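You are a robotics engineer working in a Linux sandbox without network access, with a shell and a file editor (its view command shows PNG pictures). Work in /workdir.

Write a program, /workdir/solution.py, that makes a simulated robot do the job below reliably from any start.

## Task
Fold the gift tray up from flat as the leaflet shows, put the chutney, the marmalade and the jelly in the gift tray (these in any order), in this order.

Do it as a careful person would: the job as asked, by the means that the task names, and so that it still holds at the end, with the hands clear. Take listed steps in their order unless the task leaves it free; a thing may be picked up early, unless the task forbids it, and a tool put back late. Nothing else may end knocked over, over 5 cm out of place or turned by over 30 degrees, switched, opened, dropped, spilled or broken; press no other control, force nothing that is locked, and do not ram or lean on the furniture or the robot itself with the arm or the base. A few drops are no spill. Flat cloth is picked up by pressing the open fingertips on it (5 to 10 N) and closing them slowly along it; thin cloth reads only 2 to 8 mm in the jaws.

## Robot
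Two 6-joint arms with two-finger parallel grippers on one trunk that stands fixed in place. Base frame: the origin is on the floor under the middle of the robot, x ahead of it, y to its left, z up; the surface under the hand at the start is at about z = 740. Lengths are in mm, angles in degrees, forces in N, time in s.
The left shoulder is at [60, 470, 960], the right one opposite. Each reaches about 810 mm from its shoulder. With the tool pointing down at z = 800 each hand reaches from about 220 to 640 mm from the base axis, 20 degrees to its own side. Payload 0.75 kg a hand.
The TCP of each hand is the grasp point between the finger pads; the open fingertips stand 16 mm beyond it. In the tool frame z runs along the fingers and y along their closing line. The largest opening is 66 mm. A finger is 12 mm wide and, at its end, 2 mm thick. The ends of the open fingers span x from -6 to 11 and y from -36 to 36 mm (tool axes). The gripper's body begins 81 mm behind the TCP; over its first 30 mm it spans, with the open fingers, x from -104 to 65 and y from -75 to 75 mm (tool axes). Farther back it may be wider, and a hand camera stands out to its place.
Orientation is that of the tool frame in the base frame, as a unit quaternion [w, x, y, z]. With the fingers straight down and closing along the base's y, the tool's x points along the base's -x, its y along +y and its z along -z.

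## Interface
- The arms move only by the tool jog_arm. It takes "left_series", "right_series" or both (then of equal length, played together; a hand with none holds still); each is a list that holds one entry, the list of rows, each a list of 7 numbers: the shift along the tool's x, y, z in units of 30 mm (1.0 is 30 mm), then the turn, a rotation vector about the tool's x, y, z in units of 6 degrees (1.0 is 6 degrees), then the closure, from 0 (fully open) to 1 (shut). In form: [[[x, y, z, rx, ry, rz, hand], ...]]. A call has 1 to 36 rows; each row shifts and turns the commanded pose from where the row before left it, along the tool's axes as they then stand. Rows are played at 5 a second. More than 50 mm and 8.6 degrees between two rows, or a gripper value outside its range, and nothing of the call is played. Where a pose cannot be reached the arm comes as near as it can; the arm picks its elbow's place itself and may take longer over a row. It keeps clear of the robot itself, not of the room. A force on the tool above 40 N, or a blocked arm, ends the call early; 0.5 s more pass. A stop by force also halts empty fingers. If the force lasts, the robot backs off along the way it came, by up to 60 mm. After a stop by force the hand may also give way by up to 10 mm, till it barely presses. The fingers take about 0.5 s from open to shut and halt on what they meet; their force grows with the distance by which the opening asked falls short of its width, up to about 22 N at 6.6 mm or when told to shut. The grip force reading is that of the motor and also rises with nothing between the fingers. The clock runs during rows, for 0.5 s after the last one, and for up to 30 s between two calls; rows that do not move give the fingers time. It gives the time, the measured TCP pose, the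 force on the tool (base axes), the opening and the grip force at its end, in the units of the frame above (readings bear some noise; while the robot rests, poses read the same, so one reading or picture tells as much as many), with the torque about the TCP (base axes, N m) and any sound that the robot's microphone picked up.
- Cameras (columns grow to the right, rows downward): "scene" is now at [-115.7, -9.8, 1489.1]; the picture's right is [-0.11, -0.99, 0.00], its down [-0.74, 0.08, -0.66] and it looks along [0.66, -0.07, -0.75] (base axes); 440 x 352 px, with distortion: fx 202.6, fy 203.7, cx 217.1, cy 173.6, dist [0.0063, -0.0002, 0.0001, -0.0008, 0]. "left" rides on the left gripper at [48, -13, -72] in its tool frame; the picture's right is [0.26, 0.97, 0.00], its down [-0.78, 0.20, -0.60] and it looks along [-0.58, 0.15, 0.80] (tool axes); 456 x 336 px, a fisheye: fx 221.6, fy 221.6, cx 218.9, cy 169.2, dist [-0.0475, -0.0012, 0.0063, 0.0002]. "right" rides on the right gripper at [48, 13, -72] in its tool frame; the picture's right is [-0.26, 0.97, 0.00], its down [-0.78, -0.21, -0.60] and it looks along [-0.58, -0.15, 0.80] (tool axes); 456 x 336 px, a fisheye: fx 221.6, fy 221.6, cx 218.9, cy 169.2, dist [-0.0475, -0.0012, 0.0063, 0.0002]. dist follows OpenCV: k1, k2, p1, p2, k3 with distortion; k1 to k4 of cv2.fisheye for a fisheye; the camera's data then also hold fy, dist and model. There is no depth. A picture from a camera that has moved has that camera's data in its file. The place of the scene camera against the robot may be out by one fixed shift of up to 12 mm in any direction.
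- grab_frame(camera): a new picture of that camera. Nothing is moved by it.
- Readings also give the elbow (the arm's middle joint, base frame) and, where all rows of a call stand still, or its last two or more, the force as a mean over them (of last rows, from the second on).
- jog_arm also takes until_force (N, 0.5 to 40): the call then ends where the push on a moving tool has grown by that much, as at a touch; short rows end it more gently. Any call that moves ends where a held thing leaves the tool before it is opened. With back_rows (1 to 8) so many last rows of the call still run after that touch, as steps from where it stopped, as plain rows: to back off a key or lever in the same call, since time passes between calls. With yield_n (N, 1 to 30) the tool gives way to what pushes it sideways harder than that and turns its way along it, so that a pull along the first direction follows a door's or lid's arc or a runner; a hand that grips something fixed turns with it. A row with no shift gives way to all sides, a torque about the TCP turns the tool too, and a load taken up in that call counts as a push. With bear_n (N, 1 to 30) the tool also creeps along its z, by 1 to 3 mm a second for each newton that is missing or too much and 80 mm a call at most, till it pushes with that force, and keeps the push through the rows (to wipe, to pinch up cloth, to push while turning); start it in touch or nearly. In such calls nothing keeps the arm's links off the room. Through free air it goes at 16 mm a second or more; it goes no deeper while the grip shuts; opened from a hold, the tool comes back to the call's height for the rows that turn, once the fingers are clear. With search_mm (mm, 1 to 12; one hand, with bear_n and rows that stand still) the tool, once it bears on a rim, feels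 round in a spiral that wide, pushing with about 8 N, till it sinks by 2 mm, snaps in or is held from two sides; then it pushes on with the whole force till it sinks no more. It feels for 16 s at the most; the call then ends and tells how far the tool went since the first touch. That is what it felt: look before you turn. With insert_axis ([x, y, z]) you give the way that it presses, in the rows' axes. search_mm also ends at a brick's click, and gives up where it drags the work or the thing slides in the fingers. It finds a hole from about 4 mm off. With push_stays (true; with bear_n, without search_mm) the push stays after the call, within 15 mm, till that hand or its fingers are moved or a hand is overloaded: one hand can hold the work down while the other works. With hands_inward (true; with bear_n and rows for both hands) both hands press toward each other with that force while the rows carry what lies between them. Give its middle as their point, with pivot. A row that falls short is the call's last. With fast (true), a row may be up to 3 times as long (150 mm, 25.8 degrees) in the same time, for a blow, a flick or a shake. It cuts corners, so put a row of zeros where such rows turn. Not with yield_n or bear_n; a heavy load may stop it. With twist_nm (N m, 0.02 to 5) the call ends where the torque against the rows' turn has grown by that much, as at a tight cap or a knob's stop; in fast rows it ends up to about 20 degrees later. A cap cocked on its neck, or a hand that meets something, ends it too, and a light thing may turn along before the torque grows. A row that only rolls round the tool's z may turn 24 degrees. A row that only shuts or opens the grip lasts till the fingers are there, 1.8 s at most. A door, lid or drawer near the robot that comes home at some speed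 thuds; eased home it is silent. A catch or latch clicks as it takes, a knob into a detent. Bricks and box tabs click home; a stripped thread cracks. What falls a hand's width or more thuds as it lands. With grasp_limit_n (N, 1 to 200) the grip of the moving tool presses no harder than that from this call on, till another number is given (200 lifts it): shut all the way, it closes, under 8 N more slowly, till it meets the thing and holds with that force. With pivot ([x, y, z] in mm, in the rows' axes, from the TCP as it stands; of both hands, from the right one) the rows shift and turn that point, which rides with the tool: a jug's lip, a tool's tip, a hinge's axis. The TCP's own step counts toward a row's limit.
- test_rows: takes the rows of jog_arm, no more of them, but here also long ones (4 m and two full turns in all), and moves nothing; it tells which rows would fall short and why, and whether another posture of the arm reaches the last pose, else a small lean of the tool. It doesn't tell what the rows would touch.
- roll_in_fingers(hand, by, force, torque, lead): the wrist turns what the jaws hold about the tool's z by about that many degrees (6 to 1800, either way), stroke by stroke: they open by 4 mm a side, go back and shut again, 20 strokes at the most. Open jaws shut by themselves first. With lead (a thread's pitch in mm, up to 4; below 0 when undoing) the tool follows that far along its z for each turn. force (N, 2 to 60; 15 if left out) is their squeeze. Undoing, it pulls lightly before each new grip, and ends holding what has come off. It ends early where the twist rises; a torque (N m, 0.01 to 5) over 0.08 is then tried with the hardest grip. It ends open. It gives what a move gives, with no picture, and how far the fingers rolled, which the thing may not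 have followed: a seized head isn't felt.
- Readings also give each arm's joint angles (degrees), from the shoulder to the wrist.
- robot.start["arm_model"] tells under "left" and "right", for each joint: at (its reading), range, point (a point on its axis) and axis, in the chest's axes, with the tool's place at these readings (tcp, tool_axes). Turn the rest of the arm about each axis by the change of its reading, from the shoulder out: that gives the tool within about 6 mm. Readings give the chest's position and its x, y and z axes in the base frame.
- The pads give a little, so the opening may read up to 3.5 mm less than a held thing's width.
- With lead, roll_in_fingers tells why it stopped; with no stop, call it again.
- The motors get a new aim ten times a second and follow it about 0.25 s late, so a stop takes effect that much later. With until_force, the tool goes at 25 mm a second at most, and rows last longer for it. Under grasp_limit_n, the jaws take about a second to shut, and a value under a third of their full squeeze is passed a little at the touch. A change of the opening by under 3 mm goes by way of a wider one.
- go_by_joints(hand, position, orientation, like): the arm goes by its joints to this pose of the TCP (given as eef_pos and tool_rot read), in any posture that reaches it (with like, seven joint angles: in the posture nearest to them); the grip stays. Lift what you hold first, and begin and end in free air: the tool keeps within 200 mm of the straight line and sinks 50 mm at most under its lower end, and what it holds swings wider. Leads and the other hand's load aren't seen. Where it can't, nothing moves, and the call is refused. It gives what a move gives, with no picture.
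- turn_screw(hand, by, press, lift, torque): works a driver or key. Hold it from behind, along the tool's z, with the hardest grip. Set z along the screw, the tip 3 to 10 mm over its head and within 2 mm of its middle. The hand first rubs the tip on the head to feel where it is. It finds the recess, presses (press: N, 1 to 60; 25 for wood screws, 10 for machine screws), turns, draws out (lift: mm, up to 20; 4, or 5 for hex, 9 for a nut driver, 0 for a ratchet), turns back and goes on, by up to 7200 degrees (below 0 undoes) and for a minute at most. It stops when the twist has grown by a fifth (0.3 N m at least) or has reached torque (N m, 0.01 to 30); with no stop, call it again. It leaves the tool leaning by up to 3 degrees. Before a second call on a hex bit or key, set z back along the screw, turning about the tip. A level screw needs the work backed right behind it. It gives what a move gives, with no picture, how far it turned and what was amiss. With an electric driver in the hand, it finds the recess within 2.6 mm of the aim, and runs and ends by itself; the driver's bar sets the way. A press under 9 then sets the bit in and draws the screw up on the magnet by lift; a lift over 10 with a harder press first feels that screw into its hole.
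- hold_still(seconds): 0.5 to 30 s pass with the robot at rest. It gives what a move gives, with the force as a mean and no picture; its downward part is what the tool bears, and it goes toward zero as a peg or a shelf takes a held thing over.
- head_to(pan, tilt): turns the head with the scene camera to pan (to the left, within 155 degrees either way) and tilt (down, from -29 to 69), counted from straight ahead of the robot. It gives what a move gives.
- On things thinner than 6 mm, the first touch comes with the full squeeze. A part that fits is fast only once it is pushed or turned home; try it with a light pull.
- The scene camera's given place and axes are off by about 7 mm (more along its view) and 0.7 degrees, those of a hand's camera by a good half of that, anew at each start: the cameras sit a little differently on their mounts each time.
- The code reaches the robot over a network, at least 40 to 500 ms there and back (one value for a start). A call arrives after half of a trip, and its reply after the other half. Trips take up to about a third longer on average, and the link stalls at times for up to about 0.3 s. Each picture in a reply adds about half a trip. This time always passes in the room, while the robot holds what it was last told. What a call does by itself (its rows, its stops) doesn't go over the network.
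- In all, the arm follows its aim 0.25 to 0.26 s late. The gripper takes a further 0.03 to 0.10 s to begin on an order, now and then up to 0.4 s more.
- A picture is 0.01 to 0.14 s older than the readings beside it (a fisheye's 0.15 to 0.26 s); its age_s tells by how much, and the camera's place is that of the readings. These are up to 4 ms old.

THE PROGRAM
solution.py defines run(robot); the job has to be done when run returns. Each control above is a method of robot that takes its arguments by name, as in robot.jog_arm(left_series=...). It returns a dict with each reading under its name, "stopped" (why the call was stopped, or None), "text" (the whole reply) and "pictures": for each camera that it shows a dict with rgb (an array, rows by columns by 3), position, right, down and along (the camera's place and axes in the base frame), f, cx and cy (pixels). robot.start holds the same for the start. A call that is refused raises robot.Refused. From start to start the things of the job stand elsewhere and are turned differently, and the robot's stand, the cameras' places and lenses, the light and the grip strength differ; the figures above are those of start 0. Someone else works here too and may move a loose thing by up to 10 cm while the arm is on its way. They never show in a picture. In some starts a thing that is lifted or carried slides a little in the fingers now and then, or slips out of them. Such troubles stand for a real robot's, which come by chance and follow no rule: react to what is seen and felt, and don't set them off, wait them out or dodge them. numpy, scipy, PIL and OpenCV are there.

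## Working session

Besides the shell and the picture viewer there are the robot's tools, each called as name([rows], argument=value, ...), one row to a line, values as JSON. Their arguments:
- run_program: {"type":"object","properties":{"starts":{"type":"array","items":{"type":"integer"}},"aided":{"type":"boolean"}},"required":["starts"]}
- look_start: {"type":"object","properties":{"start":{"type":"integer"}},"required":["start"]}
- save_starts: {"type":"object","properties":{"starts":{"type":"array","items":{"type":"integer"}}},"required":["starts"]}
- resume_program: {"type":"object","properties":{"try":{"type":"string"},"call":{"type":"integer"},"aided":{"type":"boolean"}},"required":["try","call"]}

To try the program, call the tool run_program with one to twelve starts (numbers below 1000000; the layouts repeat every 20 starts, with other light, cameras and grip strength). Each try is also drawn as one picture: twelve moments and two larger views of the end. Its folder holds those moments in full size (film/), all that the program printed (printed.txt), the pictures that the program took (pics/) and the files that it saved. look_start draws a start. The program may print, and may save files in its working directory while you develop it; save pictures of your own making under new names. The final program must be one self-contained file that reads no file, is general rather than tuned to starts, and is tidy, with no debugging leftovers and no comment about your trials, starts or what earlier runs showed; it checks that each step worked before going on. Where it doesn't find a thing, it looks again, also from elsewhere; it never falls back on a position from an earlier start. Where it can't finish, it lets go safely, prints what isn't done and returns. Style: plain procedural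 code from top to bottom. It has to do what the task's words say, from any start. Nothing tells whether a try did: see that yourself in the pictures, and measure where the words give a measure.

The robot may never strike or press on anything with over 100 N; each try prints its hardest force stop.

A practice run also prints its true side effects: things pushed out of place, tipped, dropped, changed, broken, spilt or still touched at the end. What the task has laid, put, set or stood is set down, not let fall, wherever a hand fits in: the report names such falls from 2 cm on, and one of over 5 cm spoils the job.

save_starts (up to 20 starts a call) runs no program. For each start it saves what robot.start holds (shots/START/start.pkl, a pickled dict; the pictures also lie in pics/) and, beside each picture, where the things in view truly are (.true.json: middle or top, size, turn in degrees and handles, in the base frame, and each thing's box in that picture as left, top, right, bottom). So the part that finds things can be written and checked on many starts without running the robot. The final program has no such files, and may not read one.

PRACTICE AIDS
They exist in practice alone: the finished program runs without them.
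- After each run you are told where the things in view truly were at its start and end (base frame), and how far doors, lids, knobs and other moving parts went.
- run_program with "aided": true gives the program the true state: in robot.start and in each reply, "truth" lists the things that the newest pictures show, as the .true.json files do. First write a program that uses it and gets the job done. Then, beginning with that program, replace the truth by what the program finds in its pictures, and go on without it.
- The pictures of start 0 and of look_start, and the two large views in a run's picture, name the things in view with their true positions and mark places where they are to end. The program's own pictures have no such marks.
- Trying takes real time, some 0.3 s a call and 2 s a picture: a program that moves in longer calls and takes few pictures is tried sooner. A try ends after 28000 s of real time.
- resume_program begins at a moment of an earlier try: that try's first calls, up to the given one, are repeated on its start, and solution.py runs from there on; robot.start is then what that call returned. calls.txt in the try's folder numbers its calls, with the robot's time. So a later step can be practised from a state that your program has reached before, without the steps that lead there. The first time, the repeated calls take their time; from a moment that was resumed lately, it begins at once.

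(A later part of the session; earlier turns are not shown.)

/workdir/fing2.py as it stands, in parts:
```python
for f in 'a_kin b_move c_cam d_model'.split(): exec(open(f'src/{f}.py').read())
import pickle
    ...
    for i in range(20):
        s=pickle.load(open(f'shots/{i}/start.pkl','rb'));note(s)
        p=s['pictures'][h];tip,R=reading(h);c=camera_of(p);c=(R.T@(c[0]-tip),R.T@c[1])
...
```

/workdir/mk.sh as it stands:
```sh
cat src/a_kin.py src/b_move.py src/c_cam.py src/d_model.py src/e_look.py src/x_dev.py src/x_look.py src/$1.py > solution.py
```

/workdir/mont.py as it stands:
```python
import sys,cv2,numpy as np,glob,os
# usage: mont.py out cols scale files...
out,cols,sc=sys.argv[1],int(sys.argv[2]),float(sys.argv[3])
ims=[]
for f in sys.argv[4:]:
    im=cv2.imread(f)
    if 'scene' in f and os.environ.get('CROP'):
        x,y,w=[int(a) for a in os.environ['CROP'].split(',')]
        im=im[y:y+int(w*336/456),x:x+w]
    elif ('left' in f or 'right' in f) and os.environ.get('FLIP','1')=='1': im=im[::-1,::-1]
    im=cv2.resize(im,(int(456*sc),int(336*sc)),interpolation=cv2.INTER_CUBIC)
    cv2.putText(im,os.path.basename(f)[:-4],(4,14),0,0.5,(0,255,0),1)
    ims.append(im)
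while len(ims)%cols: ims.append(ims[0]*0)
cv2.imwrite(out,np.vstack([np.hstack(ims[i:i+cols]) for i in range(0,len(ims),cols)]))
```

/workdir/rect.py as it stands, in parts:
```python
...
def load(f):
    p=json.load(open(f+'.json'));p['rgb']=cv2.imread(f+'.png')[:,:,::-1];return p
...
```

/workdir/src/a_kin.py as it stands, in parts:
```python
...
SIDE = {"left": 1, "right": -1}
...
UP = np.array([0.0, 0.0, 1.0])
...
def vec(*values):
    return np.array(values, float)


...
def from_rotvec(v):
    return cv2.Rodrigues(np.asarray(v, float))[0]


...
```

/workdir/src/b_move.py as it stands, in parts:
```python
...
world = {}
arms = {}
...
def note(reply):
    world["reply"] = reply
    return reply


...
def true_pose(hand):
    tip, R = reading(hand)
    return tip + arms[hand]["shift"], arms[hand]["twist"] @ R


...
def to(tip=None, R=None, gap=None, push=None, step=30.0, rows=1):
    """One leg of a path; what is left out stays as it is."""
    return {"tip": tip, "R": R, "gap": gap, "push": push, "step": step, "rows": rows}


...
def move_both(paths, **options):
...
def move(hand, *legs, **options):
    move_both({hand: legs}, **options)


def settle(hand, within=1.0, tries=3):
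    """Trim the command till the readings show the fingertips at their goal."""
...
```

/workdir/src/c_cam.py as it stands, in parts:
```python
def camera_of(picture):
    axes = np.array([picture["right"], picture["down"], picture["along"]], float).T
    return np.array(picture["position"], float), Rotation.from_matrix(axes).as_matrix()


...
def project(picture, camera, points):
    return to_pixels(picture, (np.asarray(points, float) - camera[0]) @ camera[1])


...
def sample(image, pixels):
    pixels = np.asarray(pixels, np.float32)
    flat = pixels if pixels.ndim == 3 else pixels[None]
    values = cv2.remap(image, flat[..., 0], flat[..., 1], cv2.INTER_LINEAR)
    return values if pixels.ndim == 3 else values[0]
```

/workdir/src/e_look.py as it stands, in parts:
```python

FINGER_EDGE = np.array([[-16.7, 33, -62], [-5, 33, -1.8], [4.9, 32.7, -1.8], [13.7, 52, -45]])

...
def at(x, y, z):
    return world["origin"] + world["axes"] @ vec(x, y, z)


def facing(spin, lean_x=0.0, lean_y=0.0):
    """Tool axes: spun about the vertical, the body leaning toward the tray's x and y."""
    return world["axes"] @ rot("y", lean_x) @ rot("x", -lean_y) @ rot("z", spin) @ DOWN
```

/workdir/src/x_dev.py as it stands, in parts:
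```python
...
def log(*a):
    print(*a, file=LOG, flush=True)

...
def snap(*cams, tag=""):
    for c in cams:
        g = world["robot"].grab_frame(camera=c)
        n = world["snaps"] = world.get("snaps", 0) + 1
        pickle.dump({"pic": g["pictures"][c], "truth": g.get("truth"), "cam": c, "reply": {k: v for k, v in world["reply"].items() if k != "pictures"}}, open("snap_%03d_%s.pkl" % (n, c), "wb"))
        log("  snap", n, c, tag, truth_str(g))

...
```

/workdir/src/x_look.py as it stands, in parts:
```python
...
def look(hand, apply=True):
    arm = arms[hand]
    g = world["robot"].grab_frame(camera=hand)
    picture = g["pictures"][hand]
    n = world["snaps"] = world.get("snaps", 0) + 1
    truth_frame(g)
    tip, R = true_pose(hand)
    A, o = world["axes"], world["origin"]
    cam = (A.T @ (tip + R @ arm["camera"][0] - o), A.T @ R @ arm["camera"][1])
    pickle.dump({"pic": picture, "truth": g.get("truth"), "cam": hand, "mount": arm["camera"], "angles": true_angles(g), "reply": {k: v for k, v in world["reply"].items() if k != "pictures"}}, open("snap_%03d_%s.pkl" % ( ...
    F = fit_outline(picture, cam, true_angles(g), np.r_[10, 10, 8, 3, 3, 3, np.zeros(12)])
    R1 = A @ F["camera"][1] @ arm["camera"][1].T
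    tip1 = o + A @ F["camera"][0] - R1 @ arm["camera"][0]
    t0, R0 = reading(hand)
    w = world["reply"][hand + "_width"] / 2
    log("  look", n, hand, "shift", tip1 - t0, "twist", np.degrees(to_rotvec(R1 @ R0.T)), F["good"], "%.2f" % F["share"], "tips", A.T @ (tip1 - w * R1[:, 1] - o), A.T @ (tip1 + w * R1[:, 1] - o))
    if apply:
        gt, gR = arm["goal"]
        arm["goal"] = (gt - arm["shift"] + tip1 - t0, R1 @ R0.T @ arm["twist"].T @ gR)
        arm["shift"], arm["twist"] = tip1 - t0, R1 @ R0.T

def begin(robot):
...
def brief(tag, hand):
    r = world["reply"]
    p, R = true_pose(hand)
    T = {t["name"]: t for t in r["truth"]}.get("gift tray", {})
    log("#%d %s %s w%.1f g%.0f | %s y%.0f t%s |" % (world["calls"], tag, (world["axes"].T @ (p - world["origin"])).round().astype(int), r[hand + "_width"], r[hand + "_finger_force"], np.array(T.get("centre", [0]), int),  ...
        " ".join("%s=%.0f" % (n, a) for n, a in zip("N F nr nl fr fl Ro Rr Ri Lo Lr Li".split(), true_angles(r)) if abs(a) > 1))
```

View /workdir/v/a.png

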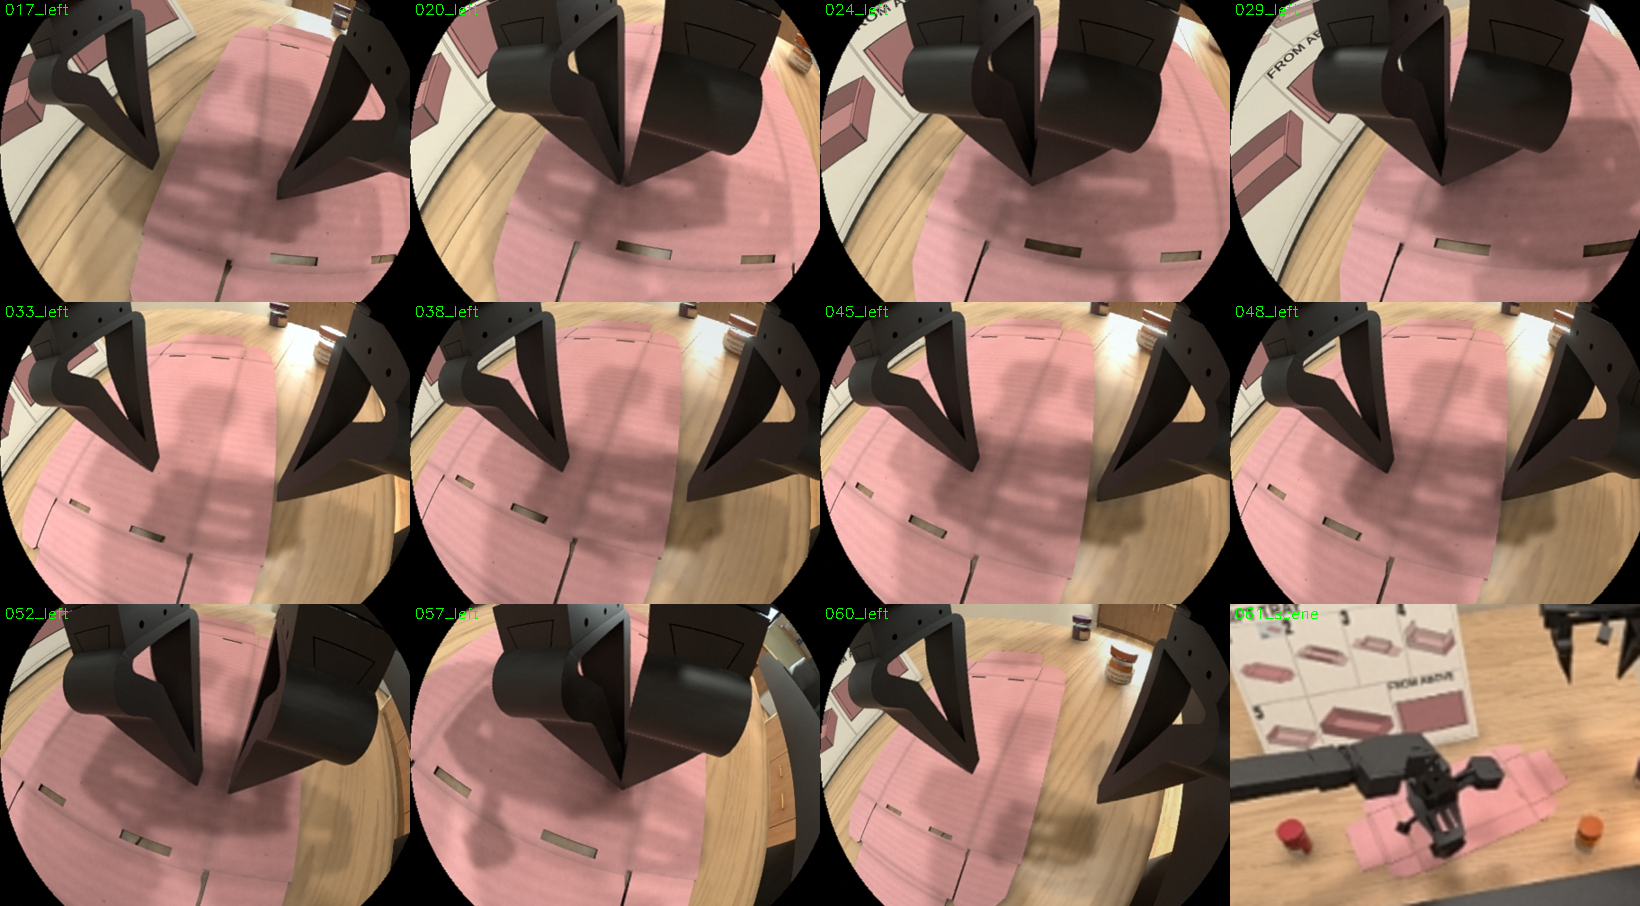

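```bash
cd /workdir; cat > src/e3.py <<'E'

def wedge(hand, y, lean, F, down):
    sx = -1
    R = facing(-90 * SIDE[hand], sx * lean, 0)
    off = -33 * R[:, 1] * np.sign(R[:, 1] @ world["axes"][:, 0]) * sx
    P = lambda x, z: at(sx * x, y, z) + off
    log("== lean", lean, "F", F, "down", down)
    move(hand, to(P(110, 15), R, 66, push=0 * UP, step=10), to(P(108, 7), step=4), to(rows=2))
    look(hand)
    move(hand, to(P(107, 4), R, step=8)); settle(hand)
    f = -sx * world["axes"][:, 0]
    move(hand, to(P(107, -1), step=2), to(push=-down * UP, rows=2), to(P(104, -1), push=-down * UP + (F + 0.7 * down) * f, rows=8)); brief("push", hand)
    look(hand, False)
    move(hand, to(P(104, -1), push=F * f, rows=4), to(P(103.5, 8), step=1)); brief("rise", hand)
    if world["angles"][0] < 4:
        return False
    look(hand, False)
    for a in list(range(20, 141, 15)) + list(range(125, 19, -15)):
        r = 36
        move(hand, to(P(59 + r * np.cos(np.radians(a)), r * np.sin(np.radians(a))), push=0 * UP, step=3)); brief("a %d" % a, hand)
        if a == 140: look(hand, False)
    move(hand, to(P(115, 20)), to(P(115, 70))); brief("off", hand)
    note(world["robot"].hold_still(seconds=10)); brief("wait", hand)
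    return True

def run(robot):
    begin(robot)
    move_both({"right": [to(at(25, -30, 80), facing(90, 0, -38), 30), to(at(25, -30, 15), step=15)], "left": [to(at(-120, 80, 150), facing(-90, -10))]})
    look("right")
    move("right", to(at(25, -30, 4), step=3), to(push=vec(0, 0, -20), rows=4)); brief("hold", "right")
    move("left", to(at(-80, 60, 50)))
    for lean, F, down in ((4, 2, 2), (4, 4, 2), (15, 3, 2), (30, 3, 2), (30, 6, 5), (44, 3, 2), (44, 6, 6)):
        if wedge("left", 60 if lean < 20 else 20, lean, F, down): break
    snap("left", "scene")
E
sh mk.sh e3
```

```text
(no output)
```

run_program(starts=[18], aided=true)

```text
start 18: the program ran to its end; ended at 70 s after 44 calls; force stops 0; side effects: gift tray is still touched; picture: runs/007_start18/film.png
truly, at the start (base frame, mm): gift tray middle [411.0, -17.0, 741.0], turned 106.0 degrees; chutney middle [375.0, 279.0, 771.0], turned -169.0 degrees; gift tray inside top [407.0, -19.0, 743.0], turned 106.0 degrees; marmalade middle [282.0, -239.0, 771.0], turned -169.0 degrees; jelly middle [401.0, -389.0, 771.0], turned -66.0 degrees; gift tray right outer wall middle [371.0, 120.0, 741.0], turned to 0.0 degrees (shut 90.0, open 0.0); gift tray right wall top middle [364.0, 145.0, 741.0], turned to -0.0 degrees (shut 90.0, open 0.0); gift tray right back ear middle [294.0, 97.0, 741.0], turned to -0.0 degrees (shut 90.0, open 0.0); gift tray right inner wall middle [356.0, 169.0, 741.0], turned to -0.0 degrees (shut 90.0, open 0.0); gift tray right front ear middle [448.0, 142.0, 741.0], turned to 0.0 degrees (shut 90.0, open 0.0); gift tray left back ear middle [374.0, -177.0, 741.0], turned to 0.0 degrees (shut 90.0, open 0.0); gift tray back wall middle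 [332.0, -40.0, 741.0], turned to -0.0 degrees (shut 90.0, open 0.0); gift tray left inner wall middle [465.0, -204.0, 741.0], turned to -0.0 degrees (shut 90.0, open 0.0); gift tray left wall top middle [458.0, -180.0, 741.0], turned to -0.0 degrees (shut 90.0, open 0.0); gift tray left outer wall middle [451.0, -155.0, 741.0], turned to 0.0 degrees (shut 90.0, open 0.0); gift tray front wall middle [489.0, 5.0, 741.0], turned to -0.0 degrees (shut 90.0, open 0.0)
truly, at the end (base frame, mm): gift tray middle [412.0, -16.0, 741.0], turned 106.0 degrees; chutney middle [375.0, 279.0, 771.0], turned -169.0 degrees; gift tray inside top [408.0, -17.0, 743.0], turned 106.0 degrees; marmalade middle [282.0, -239.0, 771.0], turned -169.0 degrees; jelly middle [401.0, -389.0, 771.0], turned -66.0 degrees; gift tray front wall middle [491.0, 6.0, 742.0], turned to 0.3 degrees (shut 90.0, open 0.0); gift tray back wall middle [334.0, -38.0, 742.0], turned to 0.6 degrees (shut 90.0, open 0.0); gift tray left outer wall middle [451.0, -154.0, 742.0], turned to 0.1 degrees (shut 90.0, open 0.0); gift tray left front ear middle [528.0, -132.0, 742.0], turned to 0.1 degrees (shut 90.0, open 0.0); gift tray right back ear middle [296.0, 100.0, 742.0], turned to 0.0 degrees (shut 90.0, open 0.0); gift tray left wall top middle [458.0, -179.0, 742.0], turned to -0.0 degrees (shut 90.0, open 0.0); gift tray left back ear middle [374.0, -175.0, 742.0], turned to 0.0 degrees (shut 90.0, open 0.0); gift tray right outer wall middle [374.0, 122.0, 742.0], turned to 0.1 degrees (shut 90.0, open 0.0); gift tray left inner wall middle [465.0, -204.0, 742.0], turned to -0.0 degrees (shut 90.0, open 0.0); gift tray right wall top middle [367.0, 147.0, 742.0], turned to -0.0 degrees (shut 90.0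, open 0.0); gift tray right inner wall middle [360.0, 171.0, 742.0], turned to -0.0 degrees (shut 90.0, open 0.0)
truly, parts that move: gift tray right outer wall turns from 90 (shut) to 0 (open) degrees: 0 at the start, 0 to 0.1 on the way, 0.1 at the end; gift tray right wall top turns from 90 (shut) to 0 (open) degrees: -0 at the start, -0 to -0 on the way, -0 at the end; gift tray right back ear turns from 90 (shut) to 0 (open) degrees: -0 at the start, -0 to -0 on the way, 0 at the end; gift tray right inner wall turns from 90 (shut) to 0 (open) degrees: -0 at the start, -0 to -0 on the way, -0 at the end; gift tray right front ear turns from 90 (shut) to 0 (open) degrees: 0 at the start, 0 to 0 on the way, 0 at the end; gift tray left back ear turns from 90 (shut) to 0 (open) degrees: 0 at the start, 0 to 0 on the way, 0 at the end; gift tray back wall turns from 90 (shut) to 0 (open) degrees: -0 at the start, -0 to 4.9 on the way, 0.6 at the end; gift tray left inner wall turns from 90 (shut) to 0 (open) degrees: -0 at the start, -0 to -0 on the way, -0 at the end
```

```bash
cd /workdir; d=$(ls -d runs/* | tail -1); sed 's/shift.*tips//' $d/log.txt; CROP=100,70,170 python3 mont.py v/a.png 4 0.9 $(ls $d/pics/*.png | tail -n 4)
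```

```text
  look 1 right  [ 44.4 -30.9  18.4] [ 15.1 -29.8  20. ]
#4 hold [ 27 -30   7] w28.8 g0 | [411 -17 741] y16 t0 | 
== lean 4 F 2 down 2
  look 2 left  [-104.6   57.     4.7] [-39.7  50.3  14. ]
#8 push [-70  60   1] w65.9 g0 | [411 -17 741] y16 t0 | 
  look 3 left  [-104.1   61.3   -2.5] [-38.3  61.2   1.4]
#9 rise [-56  59  13] w65.9 g0 | [411 -17 741] y16 t0 | N=1
== lean 4 F 4 down 2
  look 4 left  [-108.7   59.3    8. ] [-43.   59.1  12.6]
#15 push [-71  62  -1] w65.9 g0 | [411 -17 741] y16 t0 | N=1
  look 5 left  [-104.    62.4   -2.6] [-38.2  62.3   1.4]
#16 rise [-70  63   2] w65.9 g0 | [412 -16 742] y16 t0 | N=5
  look 6 left  [-103.9   62.3    0.3] [-38.1  62.5   4.5]
#17 a 20 [-56  64  11] w65.9 g0 | [412 -16 741] y16 t0 | 
#18 a 35 [-55  62  20] w65.9 g0 | [412 -16 741] y16 t0 | 
#19 a 50 [-49  62  28] w65.9 g0 | [412 -16 741] y16 t0 | 
#20 a 65 [-41  61  34] w65.9 g0 | [412 -16 741] y16 t0 | 
#21 a 80 [-33  61  38] w65.9 g0 | [412 -16 741] y16 t0 | 
#22 a 95 [-22  61  38] w65.9 g0 | [412 -16 741] y16 t0 | 
#23 a 110 [-15  62  37] w65.9 g0 | [412 -16 741] y16 t0 | 
#24 a 125 [-11  59  32] w65.9 g0 | [412 -16 741] y16 t0 | 
#25 a 140 [-9 56 28] w65.9 g0 | [412 -16 741] y16 t0 | 
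  look 7 left  [-43.4  59.9  27.2] [22.3 59.1 31.7]
#26 a 125 [-12  62  28] w65.9 g0 | [412 -16 741] y16 t0 | 
#27 a 110 [-14  64  32] w65.9 g0 | [412 -16 741] y16 t0 | 
#28 a 95 [-22  63  35] w65.9 g0 | [412 -16 741] y16 t0 | 
#29 a 80 [-32  63  33] w65.9 g0 | [412 -16 741] y16 t0 | 
#30 a 65 [-41  64  32] w65.9 g0 | [412 -16 741] y16 t0 | 
#31 a 50 [-49  64  25] w65.9 g0 | [412 -16 741] y16 t0 | 
#32 a 35 [-55  62  22] w65.9 g0 | [412 -16 741] y16 t0 | 
#33 a 20 [-59  62  14] w65.9 g0 | [412 -16 741] y16 t0 | 
#34 off [-83  61  71] w65.9 g0 | [412 -16 741] y16 t0 | 
#35 wait [-82  59  74] w65.9 g0 | [412 -16 741] y16 t0 | 
  snap 8 left  tray [412 -16 741] y16 t0 | N 1 F 0 | L ears 0 ? end 0 0 0 | R ears 0 0 end 0 0 -0
  snap 9 scene  tray [412 -16 741] y16 t0 | N 1 F 0 | L ears 0 ? end 0 0 0 | R ears 0 0 end 0 0 -0
```

```bash
cd /workdir; python3 - <<'E'
s=open('src/e_look.py').read()
s=s.replace("[[-16.7, 33, -62], [-5, 33, -1.8], [4.9, 32.7, -1.8], [13.7, 52, -45]]","[[-16.7, 33, -60.2], [-5, 33, 0], [4.9, 32.7, 0], [13.7, 52, -43.2]]")
open('src/e_look.py','w').write(s)
E
cat > src/e2.py <<'E'

def pinch(hand, sx, y, force, press, lean):
    log("== pinch", sx, force, press, lean)
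    R = facing(-90 * SIDE[hand], sx * lean, 0)
    move(hand, to(at(sx * 76, y, 60), R, 66), to(at(sx * 76, y, 30), step=15), to(rows=2))
    look(hand)
    move(hand, to(at(sx * 76, y, 8), R, step=8), to(rows=2)); settle(hand)
    look(hand)
    move(hand, to(at(sx * 76, y, 5), R, step=8)); settle(hand)
    move(hand, to(at(sx * 76, y, 0.5), step=2), to(push=-6 * UP, rows=3)); brief("down", hand)
    look(hand, False)
    move(hand, to(gap=0), to(push=-press * UP, rows=3), to(rows=3), grasp_limit_n=force); brief("shut", hand)
    look(hand, False)
    w = world["reply"][hand + "_width"]
    p = arms[hand]["goal"][0]
    X = sx * world["axes"][:, 0]
    A = p - (w / 2 + 1) * X
    for a in (2, 4, 7, 10, 15, 20, 25, 30):
        if world["reply"][hand + "_width"] < 45: break
        Rr = from_rotvec(-sx * np.radians(a) * world["axes"][:, 1])
        move(hand, to(A + Rr @ (p - A), Rr @ R, rows=3)); brief("roll %d" % a, hand)
        if a in (10, 25): look(hand, False)
    move(hand, to(gap=66, rows=3), to(push=0 * UP, rows=2), to(at(sx * 90, y, 70), R, step=10), grasp_limit_n=200); brief("off", hand)

def run(robot):
    begin(robot)
    pinch("left", -1, 60, 14, 22, 2.5)
    pinch("left", 1, 70, 9, 16, 2.5)
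    snap("left", "scene")
E
sh mk.sh e2
```

```text
(no output)
```

run_program(starts=[18], aided=true)

```text
start 18: the program ran to its end; ended at 59 s after 38 calls; force stops 0; side effects: none; picture: runs/008_start18/film.png
truly, at the start (base frame, mm): gift tray middle [411.0, -17.0, 741.0], turned 106.0 degrees; chutney middle [375.0, 279.0, 771.0], turned -169.0 degrees; gift tray inside top [407.0, -19.0, 743.0], turned 106.0 degrees; marmalade middle [282.0, -239.0, 771.0], turned -169.0 degrees; jelly middle [401.0, -389.0, 771.0], turned -66.0 degrees; gift tray right outer wall middle [371.0, 120.0, 741.0], turned to 0.0 degrees (shut 90.0, open 0.0); gift tray right wall top middle [364.0, 145.0, 741.0], turned to -0.0 degrees (shut 90.0, open 0.0); gift tray right back ear middle [294.0, 97.0, 741.0], turned to -0.0 degrees (shut 90.0, open 0.0); gift tray right inner wall middle [356.0, 169.0, 741.0], turned to -0.0 degrees (shut 90.0, open 0.0); gift tray right front ear middle [448.0, 142.0, 741.0], turned to 0.0 degrees (shut 90.0, open 0.0); gift tray left back ear middle [374.0, -177.0, 741.0], turned to 0.0 degrees (shut 90.0, open 0.0); gift tray back wall middle [332.0, -40.0, 741.0], turned to -0.0 degrees (shut 90.0, open 0.0); gift tray left inner wall middle [465.0, -204.0, 741.0], turned to -0.0 degrees (shut 90.0, open 0.0); gift tray left wall top middle [458.0, -180.0, 741.0], turned to -0.0 degrees (shut 90.0, open 0.0); gift tray left outer wall middle [451.0, -155.0, 741.0], turned to 0.0 degrees (shut 90.0, open 0.0); gift tray front wall middle [489.0, 5.0, 741.0], turned to -0.0 degrees (shut 90.0, open 0.0)
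truly, at the end (base frame, mm): gift tray middle [418.0, -19.0, 741.0], turned 106.0 degrees; chutney middle [375.0, 279.0, 771.0], turned -169.0 degrees; gift tray inside top [415.0, -20.0, 743.0], turned 106.0 degrees; marmalade middle [282.0, -239.0, 771.0], turned -169.0 degrees; jelly middle [401.0, -389.0, 771.0], turned -66.0 degrees; gift tray front wall middle [497.0, 4.0, 742.0], turned to 0.1 degrees (shut 90.0, open 0.0); gift tray right front ear middle [455.0, 141.0, 742.0], turned to 0.0 degrees (shut 90.0, open 0.0); gift tray right outer wall middle [378.0, 119.0, 742.0], turned to 0.2 degrees (shut 90.0, open 0.0); gift tray right wall top middle [371.0, 144.0, 742.0], turned to -0.0 degrees (shut 90.0, open 0.0); leaflet middle [664.0, 135.0, 873.0], turned -85.0 degrees; gift tray right inner wall middle [364.0, 168.0, 742.0], turned to -0.0 degrees (shut 90.0, open 0.0); gift tray back wall middle [340.0, -42.0, 742.0], turned to 0.1 degrees (shut 90.0, open 0.0); gift tray right back ear middle [301.0, 96.0, 742.0], turned to 0.2 degrees (shut 90.0, open 0.0); gift tray left front ear middle [536.0, -133.0, 742.0], turned to 0.3 degrees (shut 90.0, open 0.0); gift tray left outer wall middle [459.0, -156.0, 742.0], turned to 0.3 degrees (shut 90.0, open 0.0); gift tray left wall top middle [466.0, -181.0, 742.0], turned to -0.0 degrees (shut 90.0, open 0.0)
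truly, parts that move: gift tray right outer wall turns from 90 (shut) to 0 (open) degrees: 0 at the start, 0 to 0.4 on the way, 0.2 at the end; gift tray right wall top turns from 90 (shut) to 0 (open) degrees: -0 at the start, -0 to -0 on the way, -0 at the end; gift tray right back ear turns from 90 (shut) to 0 (open) degrees: -0 at the start, -0 to 0.2 on the way, 0.2 at the end; gift tray right inner wall turns from 90 (shut) to 0 (open) degrees: -0 at the start, -0 to -0 on the way, -0 at the end; gift tray right front ear turns from 90 (shut) to 0 (open) degrees: 0 at the start, 0 to 0 on the way, 0 at the end; gift tray left back ear turns from 90 (shut) to 0 (open) degrees: 0 at the start, 0 to 0.8 on the way, 0.8 at the end; gift tray back wall turns from 90 (shut) to 0 (open) degrees: -0 at the start, -0 to 1.8 on the way, 0.1 at the end; gift tray left inner wall turns from 90 (shut) to 0 (open) degrees: -0 at the start, -0 to -0 on the way, -0 at the end
```

```bash
cd /workdir; d=$(ls -d runs/* | tail -1); sed 's/shift.*tips//' $d/log.txt; CROP=100,70,170 python3 mont.py v/a.png 4 0.9 $(ls $d/pics/*.png | tail -n 12)
```

```text
== pinch -1 14 22 2.5
  look 1 left  [-104.9   64.2   25.1] [-39.7  58.2  32.5]
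  look 2 left  [-110.5   53.6    5.9] [-44.6  53.4   9.1]
#12 down [-76  62   0] w65.9 g0 | [411 -18 741] y16 t0 | 
  look 3 left  [-109.1   63.2   -1.1] [-43.2  62.5   1.8]
#13 shut [-83  62   0] w39.7 g12 | [413 -19 742] y16 t0 | N=2
  look 4 left  [-103.9   63.    -0.4] [-64.2  61.9   1.5]
#14 off [-90  60  69] w65.9 g0 | [420 -19 741] y16 t0 | 
== pinch 1 9 16 2.5
  look 5 left  [37.9 72.4 33. ] [103.6  73.8  28. ]
  look 6 left  [43.4 72.1  8.7] [109.2  71.8   5.8]
#24 down [77 73 -2] w65.9 g0 | [420 -19 741] y16 t0 | 
  look 7 left  [44.1 74.1  1.2] [110.   73.9  -1.7]
#25 shut [76 73 -2] w57.6 g7 | [420 -18 741] y16 t0 | 
  look 8 left  [47.5 71.  -0.4] [105.   70.6  -3.2]
#26 roll 2 [71 72 -1] w46.7 g0 | [421 -18 741] y16 t0 | 
#27 roll 4 [67 71 -1] w31.4 g1 | [424 -19 741] y16 t0 | 
#28 off [91 70 74] w65.9 g0 | [418 -19 741] y16 t0 | 
  snap 9 left  tray [418 -19 741] y16 t0 | N 0 F 0 | L ears 0 0 end 0 0 0 | R ears ? 0 end 0 0 ?
  snap 10 scene  tray [418 -19 741] y16 t0 | N 0 F 0 | L ears 0 0 end 0 0 0 | R ears ? 0 end 0 0 ?
```

```bash
cd /workdir; cat > src/e3.py <<'E'

def wedge(hand, y, lean, F, down):
    sx = -1
    R = facing(-90 * SIDE[hand], sx * lean, 0)
    off = -33 * R[:, 1] * np.sign(R[:, 1] @ world["axes"][:, 0]) * sx
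    P = lambda x, z: at(sx * x, y, z) + off
    log("== lean", lean, "F", F, "down", down)
    move(hand, to(P(112, 15), R, 66, push=0 * UP, step=10), to(P(109, 7), step=4), to(rows=2))
    look(hand)
    move(hand, to(P(108, 4), R, step=8)); settle(hand, 1.5, 2)
    f = -sx * world["axes"][:, 0]
    move(hand, to(P(108, -1), step=2), to(push=-down * UP, rows=2), to(P(104, -1), push=-down * UP + (F + 0.5 * down) * f, rows=8)); brief("push", hand)
    look(hand, False)
    for z in (3, 7, 11, 15, 20):
        move(hand, to(P(59 + np.sqrt(45 ** 2 - z * z), z), push=F * f, rows=3)); brief("rise %d %s" % (z, world["axes"].T @ (true_pose(hand)[0] - off - world["origin"])), hand)
        if world["angles"][0] < 2 and z > 5: return False
    look(hand, False)
    for a in list(range(40, 141, 20)) + list(range(130, 19, -15)):
        r = 36
        move(hand, to(P(59 + r * np.cos(np.radians(a)), r * np.sin(np.radians(a))), push=0 * UP, step=3)); brief("a %d" % a, hand)
        if a == 140: look(hand, False)
    move(hand, to(P(115, 20)), to(P(115, 70))); brief("off", hand)
    note(world["robot"].hold_still(seconds=10)); brief("wait", hand)
    return True

def run(robot):
    begin(robot)
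    move_both({"right": [to(at(25, -30, 80), facing(90, 0, -38), 30), to(at(25, -30, 15), step=15)], "left": [to(at(-120, 80, 150), facing(-90, -10))]})
    look("right")
    move("right", to(at(25, -30, 4), step=3), to(push=vec(0, 0, -24), rows=4)); brief("hold", "right")
    move("left", to(at(-80, 60, 50)))
    for lean, F, down in ((5, 5, 2), (5, 8, 2), (15, 4, 2), (15, 7, 2), (30, 3, 2), (30, 6, 4), (44, 3, 2), (44, 6, 5)):
        if wedge("left", 50 if lean < 20 else 20, lean, F, down): break
    snap("left", "scene")
E
sh mk.sh e3
```

```text
(no output)
```

run_program(starts=[18], aided=true)

```text
start 18: the program ran to its end; ended at 100 s after 80 calls; force stops 0; side effects: gift tray is still touched; picture: runs/009_start18/film.png
truly, at the start (base frame, mm): gift tray middle [411.0, -17.0, 741.0], turned 106.0 degrees; chutney middle [375.0, 279.0, 771.0], turned -169.0 degrees; gift tray inside top [407.0, -19.0, 743.0], turned 106.0 degrees; marmalade middle [282.0, -239.0, 771.0], turned -169.0 degrees; jelly middle [401.0, -389.0, 771.0], turned -66.0 degrees; gift tray right outer wall middle [371.0, 120.0, 741.0], turned to 0.0 degrees (shut 90.0, open 0.0); gift tray right wall top middle [364.0, 145.0, 741.0], turned to -0.0 degrees (shut 90.0, open 0.0); gift tray right back ear middle [294.0, 97.0, 741.0], turned to -0.0 degrees (shut 90.0, open 0.0); gift tray right inner wall middle [356.0, 169.0, 741.0], turned to -0.0 degrees (shut 90.0, open 0.0); gift tray right front ear middle [448.0, 142.0, 741.0], turned to 0.0 degrees (shut 90.0, open 0.0); gift tray left back ear middle [374.0, -177.0, 741.0], turned to 0.0 degrees (shut 90.0, open 0.0); gift tray back wall middle [332.0, -40.0, 741.0], turned to -0.0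 degrees (shut 90.0, open 0.0); gift tray left inner wall middle [465.0, -204.0, 741.0], turned to -0.0 degrees (shut 90.0, open 0.0); gift tray left wall top middle [458.0, -180.0, 741.0], turned to -0.0 degrees (shut 90.0, open 0.0); gift tray left outer wall middle [451.0, -155.0, 741.0], turned to 0.0 degrees (shut 90.0, open 0.0); gift tray front wall middle [489.0, 5.0, 741.0], turned to -0.0 degrees (shut 90.0, open 0.0)
truly, at the end (base frame, mm): gift tray middle [419.0, -12.0, 741.0], turned 103.0 degrees; chutney middle [375.0, 279.0, 771.0], turned -169.0 degrees; gift tray inside top [415.0, -13.0, 743.0], turned 103.0 degrees; marmalade middle [282.0, -239.0, 771.0], turned -169.0 degrees; jelly middle [401.0, -389.0, 771.0], turned -66.0 degrees; gift tray back wall middle [339.0, -30.0, 742.0], turned to 0.4 degrees (shut 90.0, open 0.0); gift tray front wall middle [498.0, 6.0, 742.0], turned to 0.2 degrees (shut 90.0, open 0.0); gift tray left outer wall middle [450.0, -152.0, 742.0], turned to 0.1 degrees (shut 90.0, open 0.0); gift tray right back ear middle [309.0, 110.0, 742.0], turned to 0.0 degrees (shut 90.0, open 0.0); gift tray right outer wall middle [387.0, 128.0, 742.0], turned to 0.7 degrees (shut 90.0, open 0.0); gift tray left wall top middle [456.0, -178.0, 742.0], turned to -0.0 degrees (shut 90.0, open 0.0); gift tray left back ear middle [371.0, -169.0, 742.0], turned to 0.0 degrees (shut 90.0, open 0.0); gift tray right wall top middle [381.0, 153.0, 742.0], turned to -0.0 degrees (shut 90.0, open 0.0); gift tray left inner wall middle [461.0, -202.0, 742.0], turned to -0.0 degrees (shut 90.0, open 0.0); gift tray right front ear middle [466.0, 145.0, 742.0], turned to 0.0 degrees (shut 90.0, open 0.0); gift tray right inner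 wall middle [376.0, 178.0, 742.0], turned to -0.0 degrees (shut 90.0, open 0.0)
truly, parts that move: gift tray right outer wall turns from 90 (shut) to 0 (open) degrees: 0 at the start, 0 to 0.7 on the way, 0.7 at the end; gift tray right wall top turns from 90 (shut) to 0 (open) degrees: -0 at the start, -0 to -0 on the way, -0 at the end; gift tray right back ear turns from 90 (shut) to 0 (open) degrees: -0 at the start, -0 to -0 on the way, 0 at the end; gift tray right inner wall turns from 90 (shut) to 0 (open) degrees: -0 at the start, -0 to -0 on the way, -0 at the end; gift tray right front ear turns from 90 (shut) to 0 (open) degrees: 0 at the start, 0 to 0 on the way, 0 at the end; gift tray left back ear turns from 90 (shut) to 0 (open) degrees: 0 at the start, 0 to 0 on the way, 0 at the end; gift tray back wall turns from 90 (shut) to 0 (open) degrees: -0 at the start, -0 to 5.5 on the way, 0.4 at the end; gift tray left inner wall turns from 90 (shut) to 0 (open) degrees: -0 at the start, -0 to -0 on the way, -0 at the end
```

```bash
cd /workdir; d=$(ls -d runs/* | tail -1); sed 's/shift.*tips//' $d/log.txt; CROP=100,70,170 python3 mont.py v/a.png 4 0.9 $(ls $d/pics/*.png | tail -n 8)
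```

```text
  look 1 right  [ 44.9 -31.9  19.2] [ 14.6 -30.8  20.7]
#4 hold [ 27 -30   8] w29.8 g0 | [411 -17 741] y16 t0 | 
== lean 5 F 5 down 2
  look 2 left  [-105.5   46.8    4.8] [-40.8  40.1  15.4]
#8 push [-70  50   2] w65.9 g0 | [411 -17 741] y16 t0 | 
  look 3 left  [-104.1   51.5   -1.4] [-38.3  51.7   3.1]
#9 rise 3 [-101.9   50.4    0.1] [-69  50   3] w65.9 g0 | [412 -16 741] y16 t0 | 
#10 rise 7 [-101.4   51.     1.8] [-69  51   5] w65.9 g0 | [412 -16 741] y16 t0 | N=3
#11 rise 11 [-99.9  52.1   3.9] [-67  52   7] w65.9 g0 | [413 -15 742] y15 t0 | N=6
#12 rise 15 [-63.7  58.4  16. ] [-31  58  19] w65.9 g0 | [414 -15 741] y15 t0 | 
== lean 5 F 8 down 2
  look 4 left  [-112.7   46.2    7.6] [-47.1  47.3  13.3]
#17 push [-14  65   4] w65.9 g0 | [414 -15 741] y15 t0 | 
  look 5 left  [-48.9  60.7   2.7] [16.2 67.7  9.4]
#18 rise 3 [-46.9  62.8   5.8] [-14  63   9] w65.9 g0 | [414 -15 741] y15 t0 | 
#19 rise 7 [-47.2  63.1   8.4] [-14  64  11] w65.9 g0 | [414 -15 741] y15 t0 | 
== lean 15 F 4 down 2
  look 6 left  [-108.    40.2   12.8] [-44.4  40.3  30.4]
#24 push [-48  55   9] w65.9 g0 | [414 -15 741] y15 t0 | 
  look 7 left  [-81.   54.3   1.9] [-17.4  56.1  19.1]
#25 rise 3 [-75.3  54.9   7.3] [-43  55  16] w65.9 g0 | [414 -15 741] y15 t0 | 
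#26 rise 7 [-75.3  55.    9.9] [-43  55  18] w65.9 g0 | [414 -15 741] y15 t0 | 
== lean 15 F 7 down 2
  look 8 left  [-107.6   45.    10.5] [-44.1  44.6  28. ]
#30 push [-20  63  11] w65.9 g0 | [414 -15 741] y15 t0 | 
  look 9 left  [-54.9  59.9   3.4] [ 8.5 64.9 20.9]
#31 rise 3 [-54.5  62.3   8. ] [-23  62  17] w65.9 g0 | [414 -15 741] y15 t0 | 
#32 rise 7 [-54.5  62.9  10.5] [-23  63  19] w65.9 g0 | [414 -15 741] y15 t0 | 
== lean 30 F 3 down 2
  look 10 left  [-108.7   15.5   16. ] [-51.9  16.9  49.4]
#36 push [-75  19  15] w65.9 g0 | [414 -15 741] y15 t0 | 
  look 11 left  [-103.8   19.7   -1.2] [-46.6  19.5  31.5]
#37 rise 3 [-79.2  26.7   5.2] [-51  27  22] w65.9 g0 | [414 -15 741] y15 t0 | 
#38 rise 7 [-79.   26.3   8.9] [-50  26  25] w65.9 g0 | [414 -15 741] y15 t0 | 
== lean 30 F 6 down 4
  look 12 left  [-107.7   18.8    9.1] [-50.7  19.3  42.1]
#43 push [-74  19  15] w65.9 g0 | [414 -15 741] y15 t0 | 
  look 13 left  [-103.7   19.8   -1.2] [-46.3  19.9  31.2]
#44 rise 3 [-100.9   20.1    0.5] [-72  20  17] w65.9 g0 | [415 -14 741] y14 t0 | 
#45 rise 7 [-100.6   20.4    1.6] [-72  20  18] w65.9 g0 | [415 -14 741] y14 t0 | N=2
== lean 44 F 3 down 2
  look 14 left  [-113.9   16.6   11.2] [-66.4  17.7  56.8]
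#50 push [-80  19  22] w65.9 g0 | [416 -14 741] y14 t0 | 
  look 15 left  [-103.8   18.    -0.3] [-56.2  18.7  45.3]
#51 rise 3 [-103.9   23.2   -0.2] [-80  24  23] w65.9 g0 | [416 -14 741] y14 t0 | 
#52 rise 7 [-81.5  29.2   3.9] [-58  30  27] w65.9 g0 | [416 -14 741] y14 t0 | 
== lean 44 F 6 down 5
  look 16 left  [-111.6   17.5    9. ] [-64.2  17.6  54.7]
#57 push [-78  19  22] w65.9 g0 | [417 -13 741] y13 t0 | 
  look 17 left  [-103.6   16.1   -0.4] [-55.8  16.5  45. ]
#58 rise 3 [-103.2   21.9    0.1] [-79  22  23] w65.9 g0 | [418 -13 741] y13 t0 | 
#59 rise 7 [-102.6   23.2    3.1] [-79  24  26] w65.9 g0 | [418 -13 741] y13 t0 | N=2
#60 rise 11 [-101.9   23.8    4.8] [-78  24  28] w65.9 g0 | [418 -12 741] y13 t0 | N=4
#61 rise 15 [-56.3  39.8  12.4] [-33  40  35] w65.9 g0 | [419 -12 741] y13 t0 | 
  snap 18 left  tray [419 -12 741] y13 t0 | N 0 F 0 | L ears 0 0 end 1 0 ? | R ears 0 0 end 0 0 -0
  snap 19 scene  tray [419 -12 741] y13 t0 | N 0 F 0 | L ears 0 0 end 1 0 ? | R ears 0 0 end 0 0 -0
```

```bash
cd /workdir; cat > top.py <<'E'
for f in 'a_kin b_move c_cam d_model'.split(): exec(open(f'src/{f}.py').read())
import pickle
ims=[]
for i in range(20):
    p=pickle.load(open(f'shots/{i}/start.pkl','rb'))['pictures']['scene']
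    X,Y=np.mgrid[850:100:-3,600:-660:-3]
    im=sample(p['rgb'][:,:,::-1].copy(),project(p,camera_of(p),np.stack([X,Y,X*0+740],-1)))
    for x in range(200,801,100): im[(850-x)//3,::3]=(255,0,0)
    im[::3,200]=(255,0,0)
    cv2.putText(im,str(i),(5,20),0,0.7,(0,0,255),2)
    ims.append(im)
cv2.imwrite('v/a.png',np.vstack([np.hstack(ims[r*4:r*4+4]) for r in range(5)]))
E
python3 top.py
```

```text
(no output)
```

View /workdir/v/a.png

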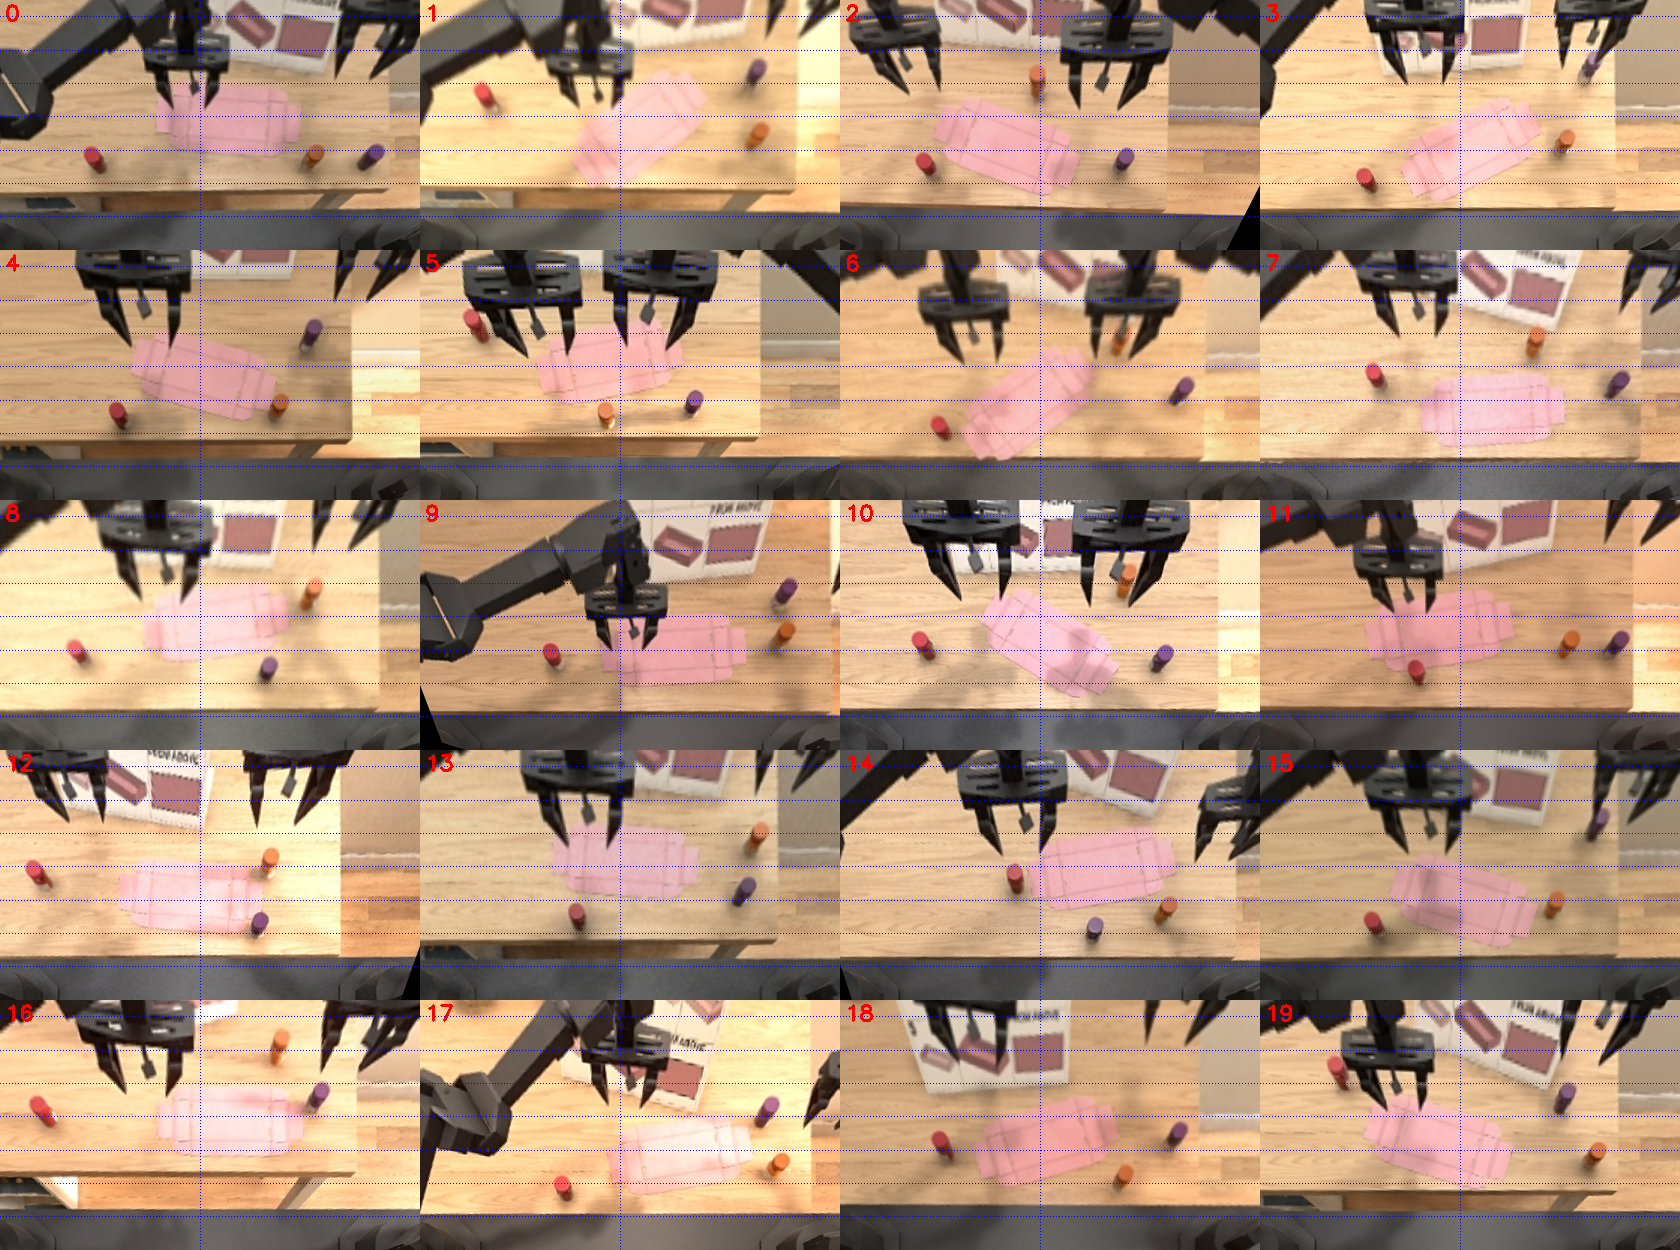

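```bash
cd /workdir; cat > src/e3.py <<'E'

def wedge(hand, x, y0, r, lean, F, down, over):
    R = facing(0, 0, lean)
    off = -33 * R[:, 1]
    P = lambda y, z: at(x, y0 + y, z) + off
    log("== lean", lean, "F", F, "down", down)
    move(hand, to(P(r + 10, 50), R, 66, push=0 * UP, step=20), to(P(r + 8, 15), step=8), to(rows=2))
    look(hand)
    move(hand, to(P(r + 4, 4), R, step=4)); settle(hand, 1.5, 2)
    f = -world["axes"][:, 1]
    move(hand, to(P(r + 4, -2), step=2), to(push=-down * UP, rows=2), to(P(r, -2), push=-down * UP + (F + 0.5 * down) * f, rows=8)); brief("push", hand)
    look(hand, False)
    for z in (4, 9, 15, 22, 30) + ((40, 50, 60) if r > 60 else ()):
        move(hand, to(P(np.sqrt(r ** 2 - z * z), z), push=F * f, rows=3)); brief("rise %d %s" % (z, world["axes"].T @ (true_pose(hand)[0] - off - world["origin"])), hand)
    look(hand, False)
    move(hand, to(P(r + 15, z), push=0 * UP, rows=4), to(P(r + 15, 80))); brief("off", hand)
    note(world["robot"].hold_still(seconds=10)); brief("wait", hand)

def run(robot):
    begin(robot)
    move_both({"right": [to(at(-15, 20, 80), facing(0, 0, -30), 0), to(at(-15, 20, 15), step=15)], "left": [to(at(0, 200, 150), facing(0))]})
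    look("right")
    move("right", to(at(-15, 20, 2), step=3), to(push=vec(0, 0, -18), rows=4)); brief("hold", "right")
    wedge("left", -76, 117.3, 51.5, 8, 3, 3, 0)
    wedge("left", 0, 120.8, 96, 8, 3, 3, 0)
    snap("left", "right", "scene")
E
sh mk.sh e3
```

```text
(no output)
```

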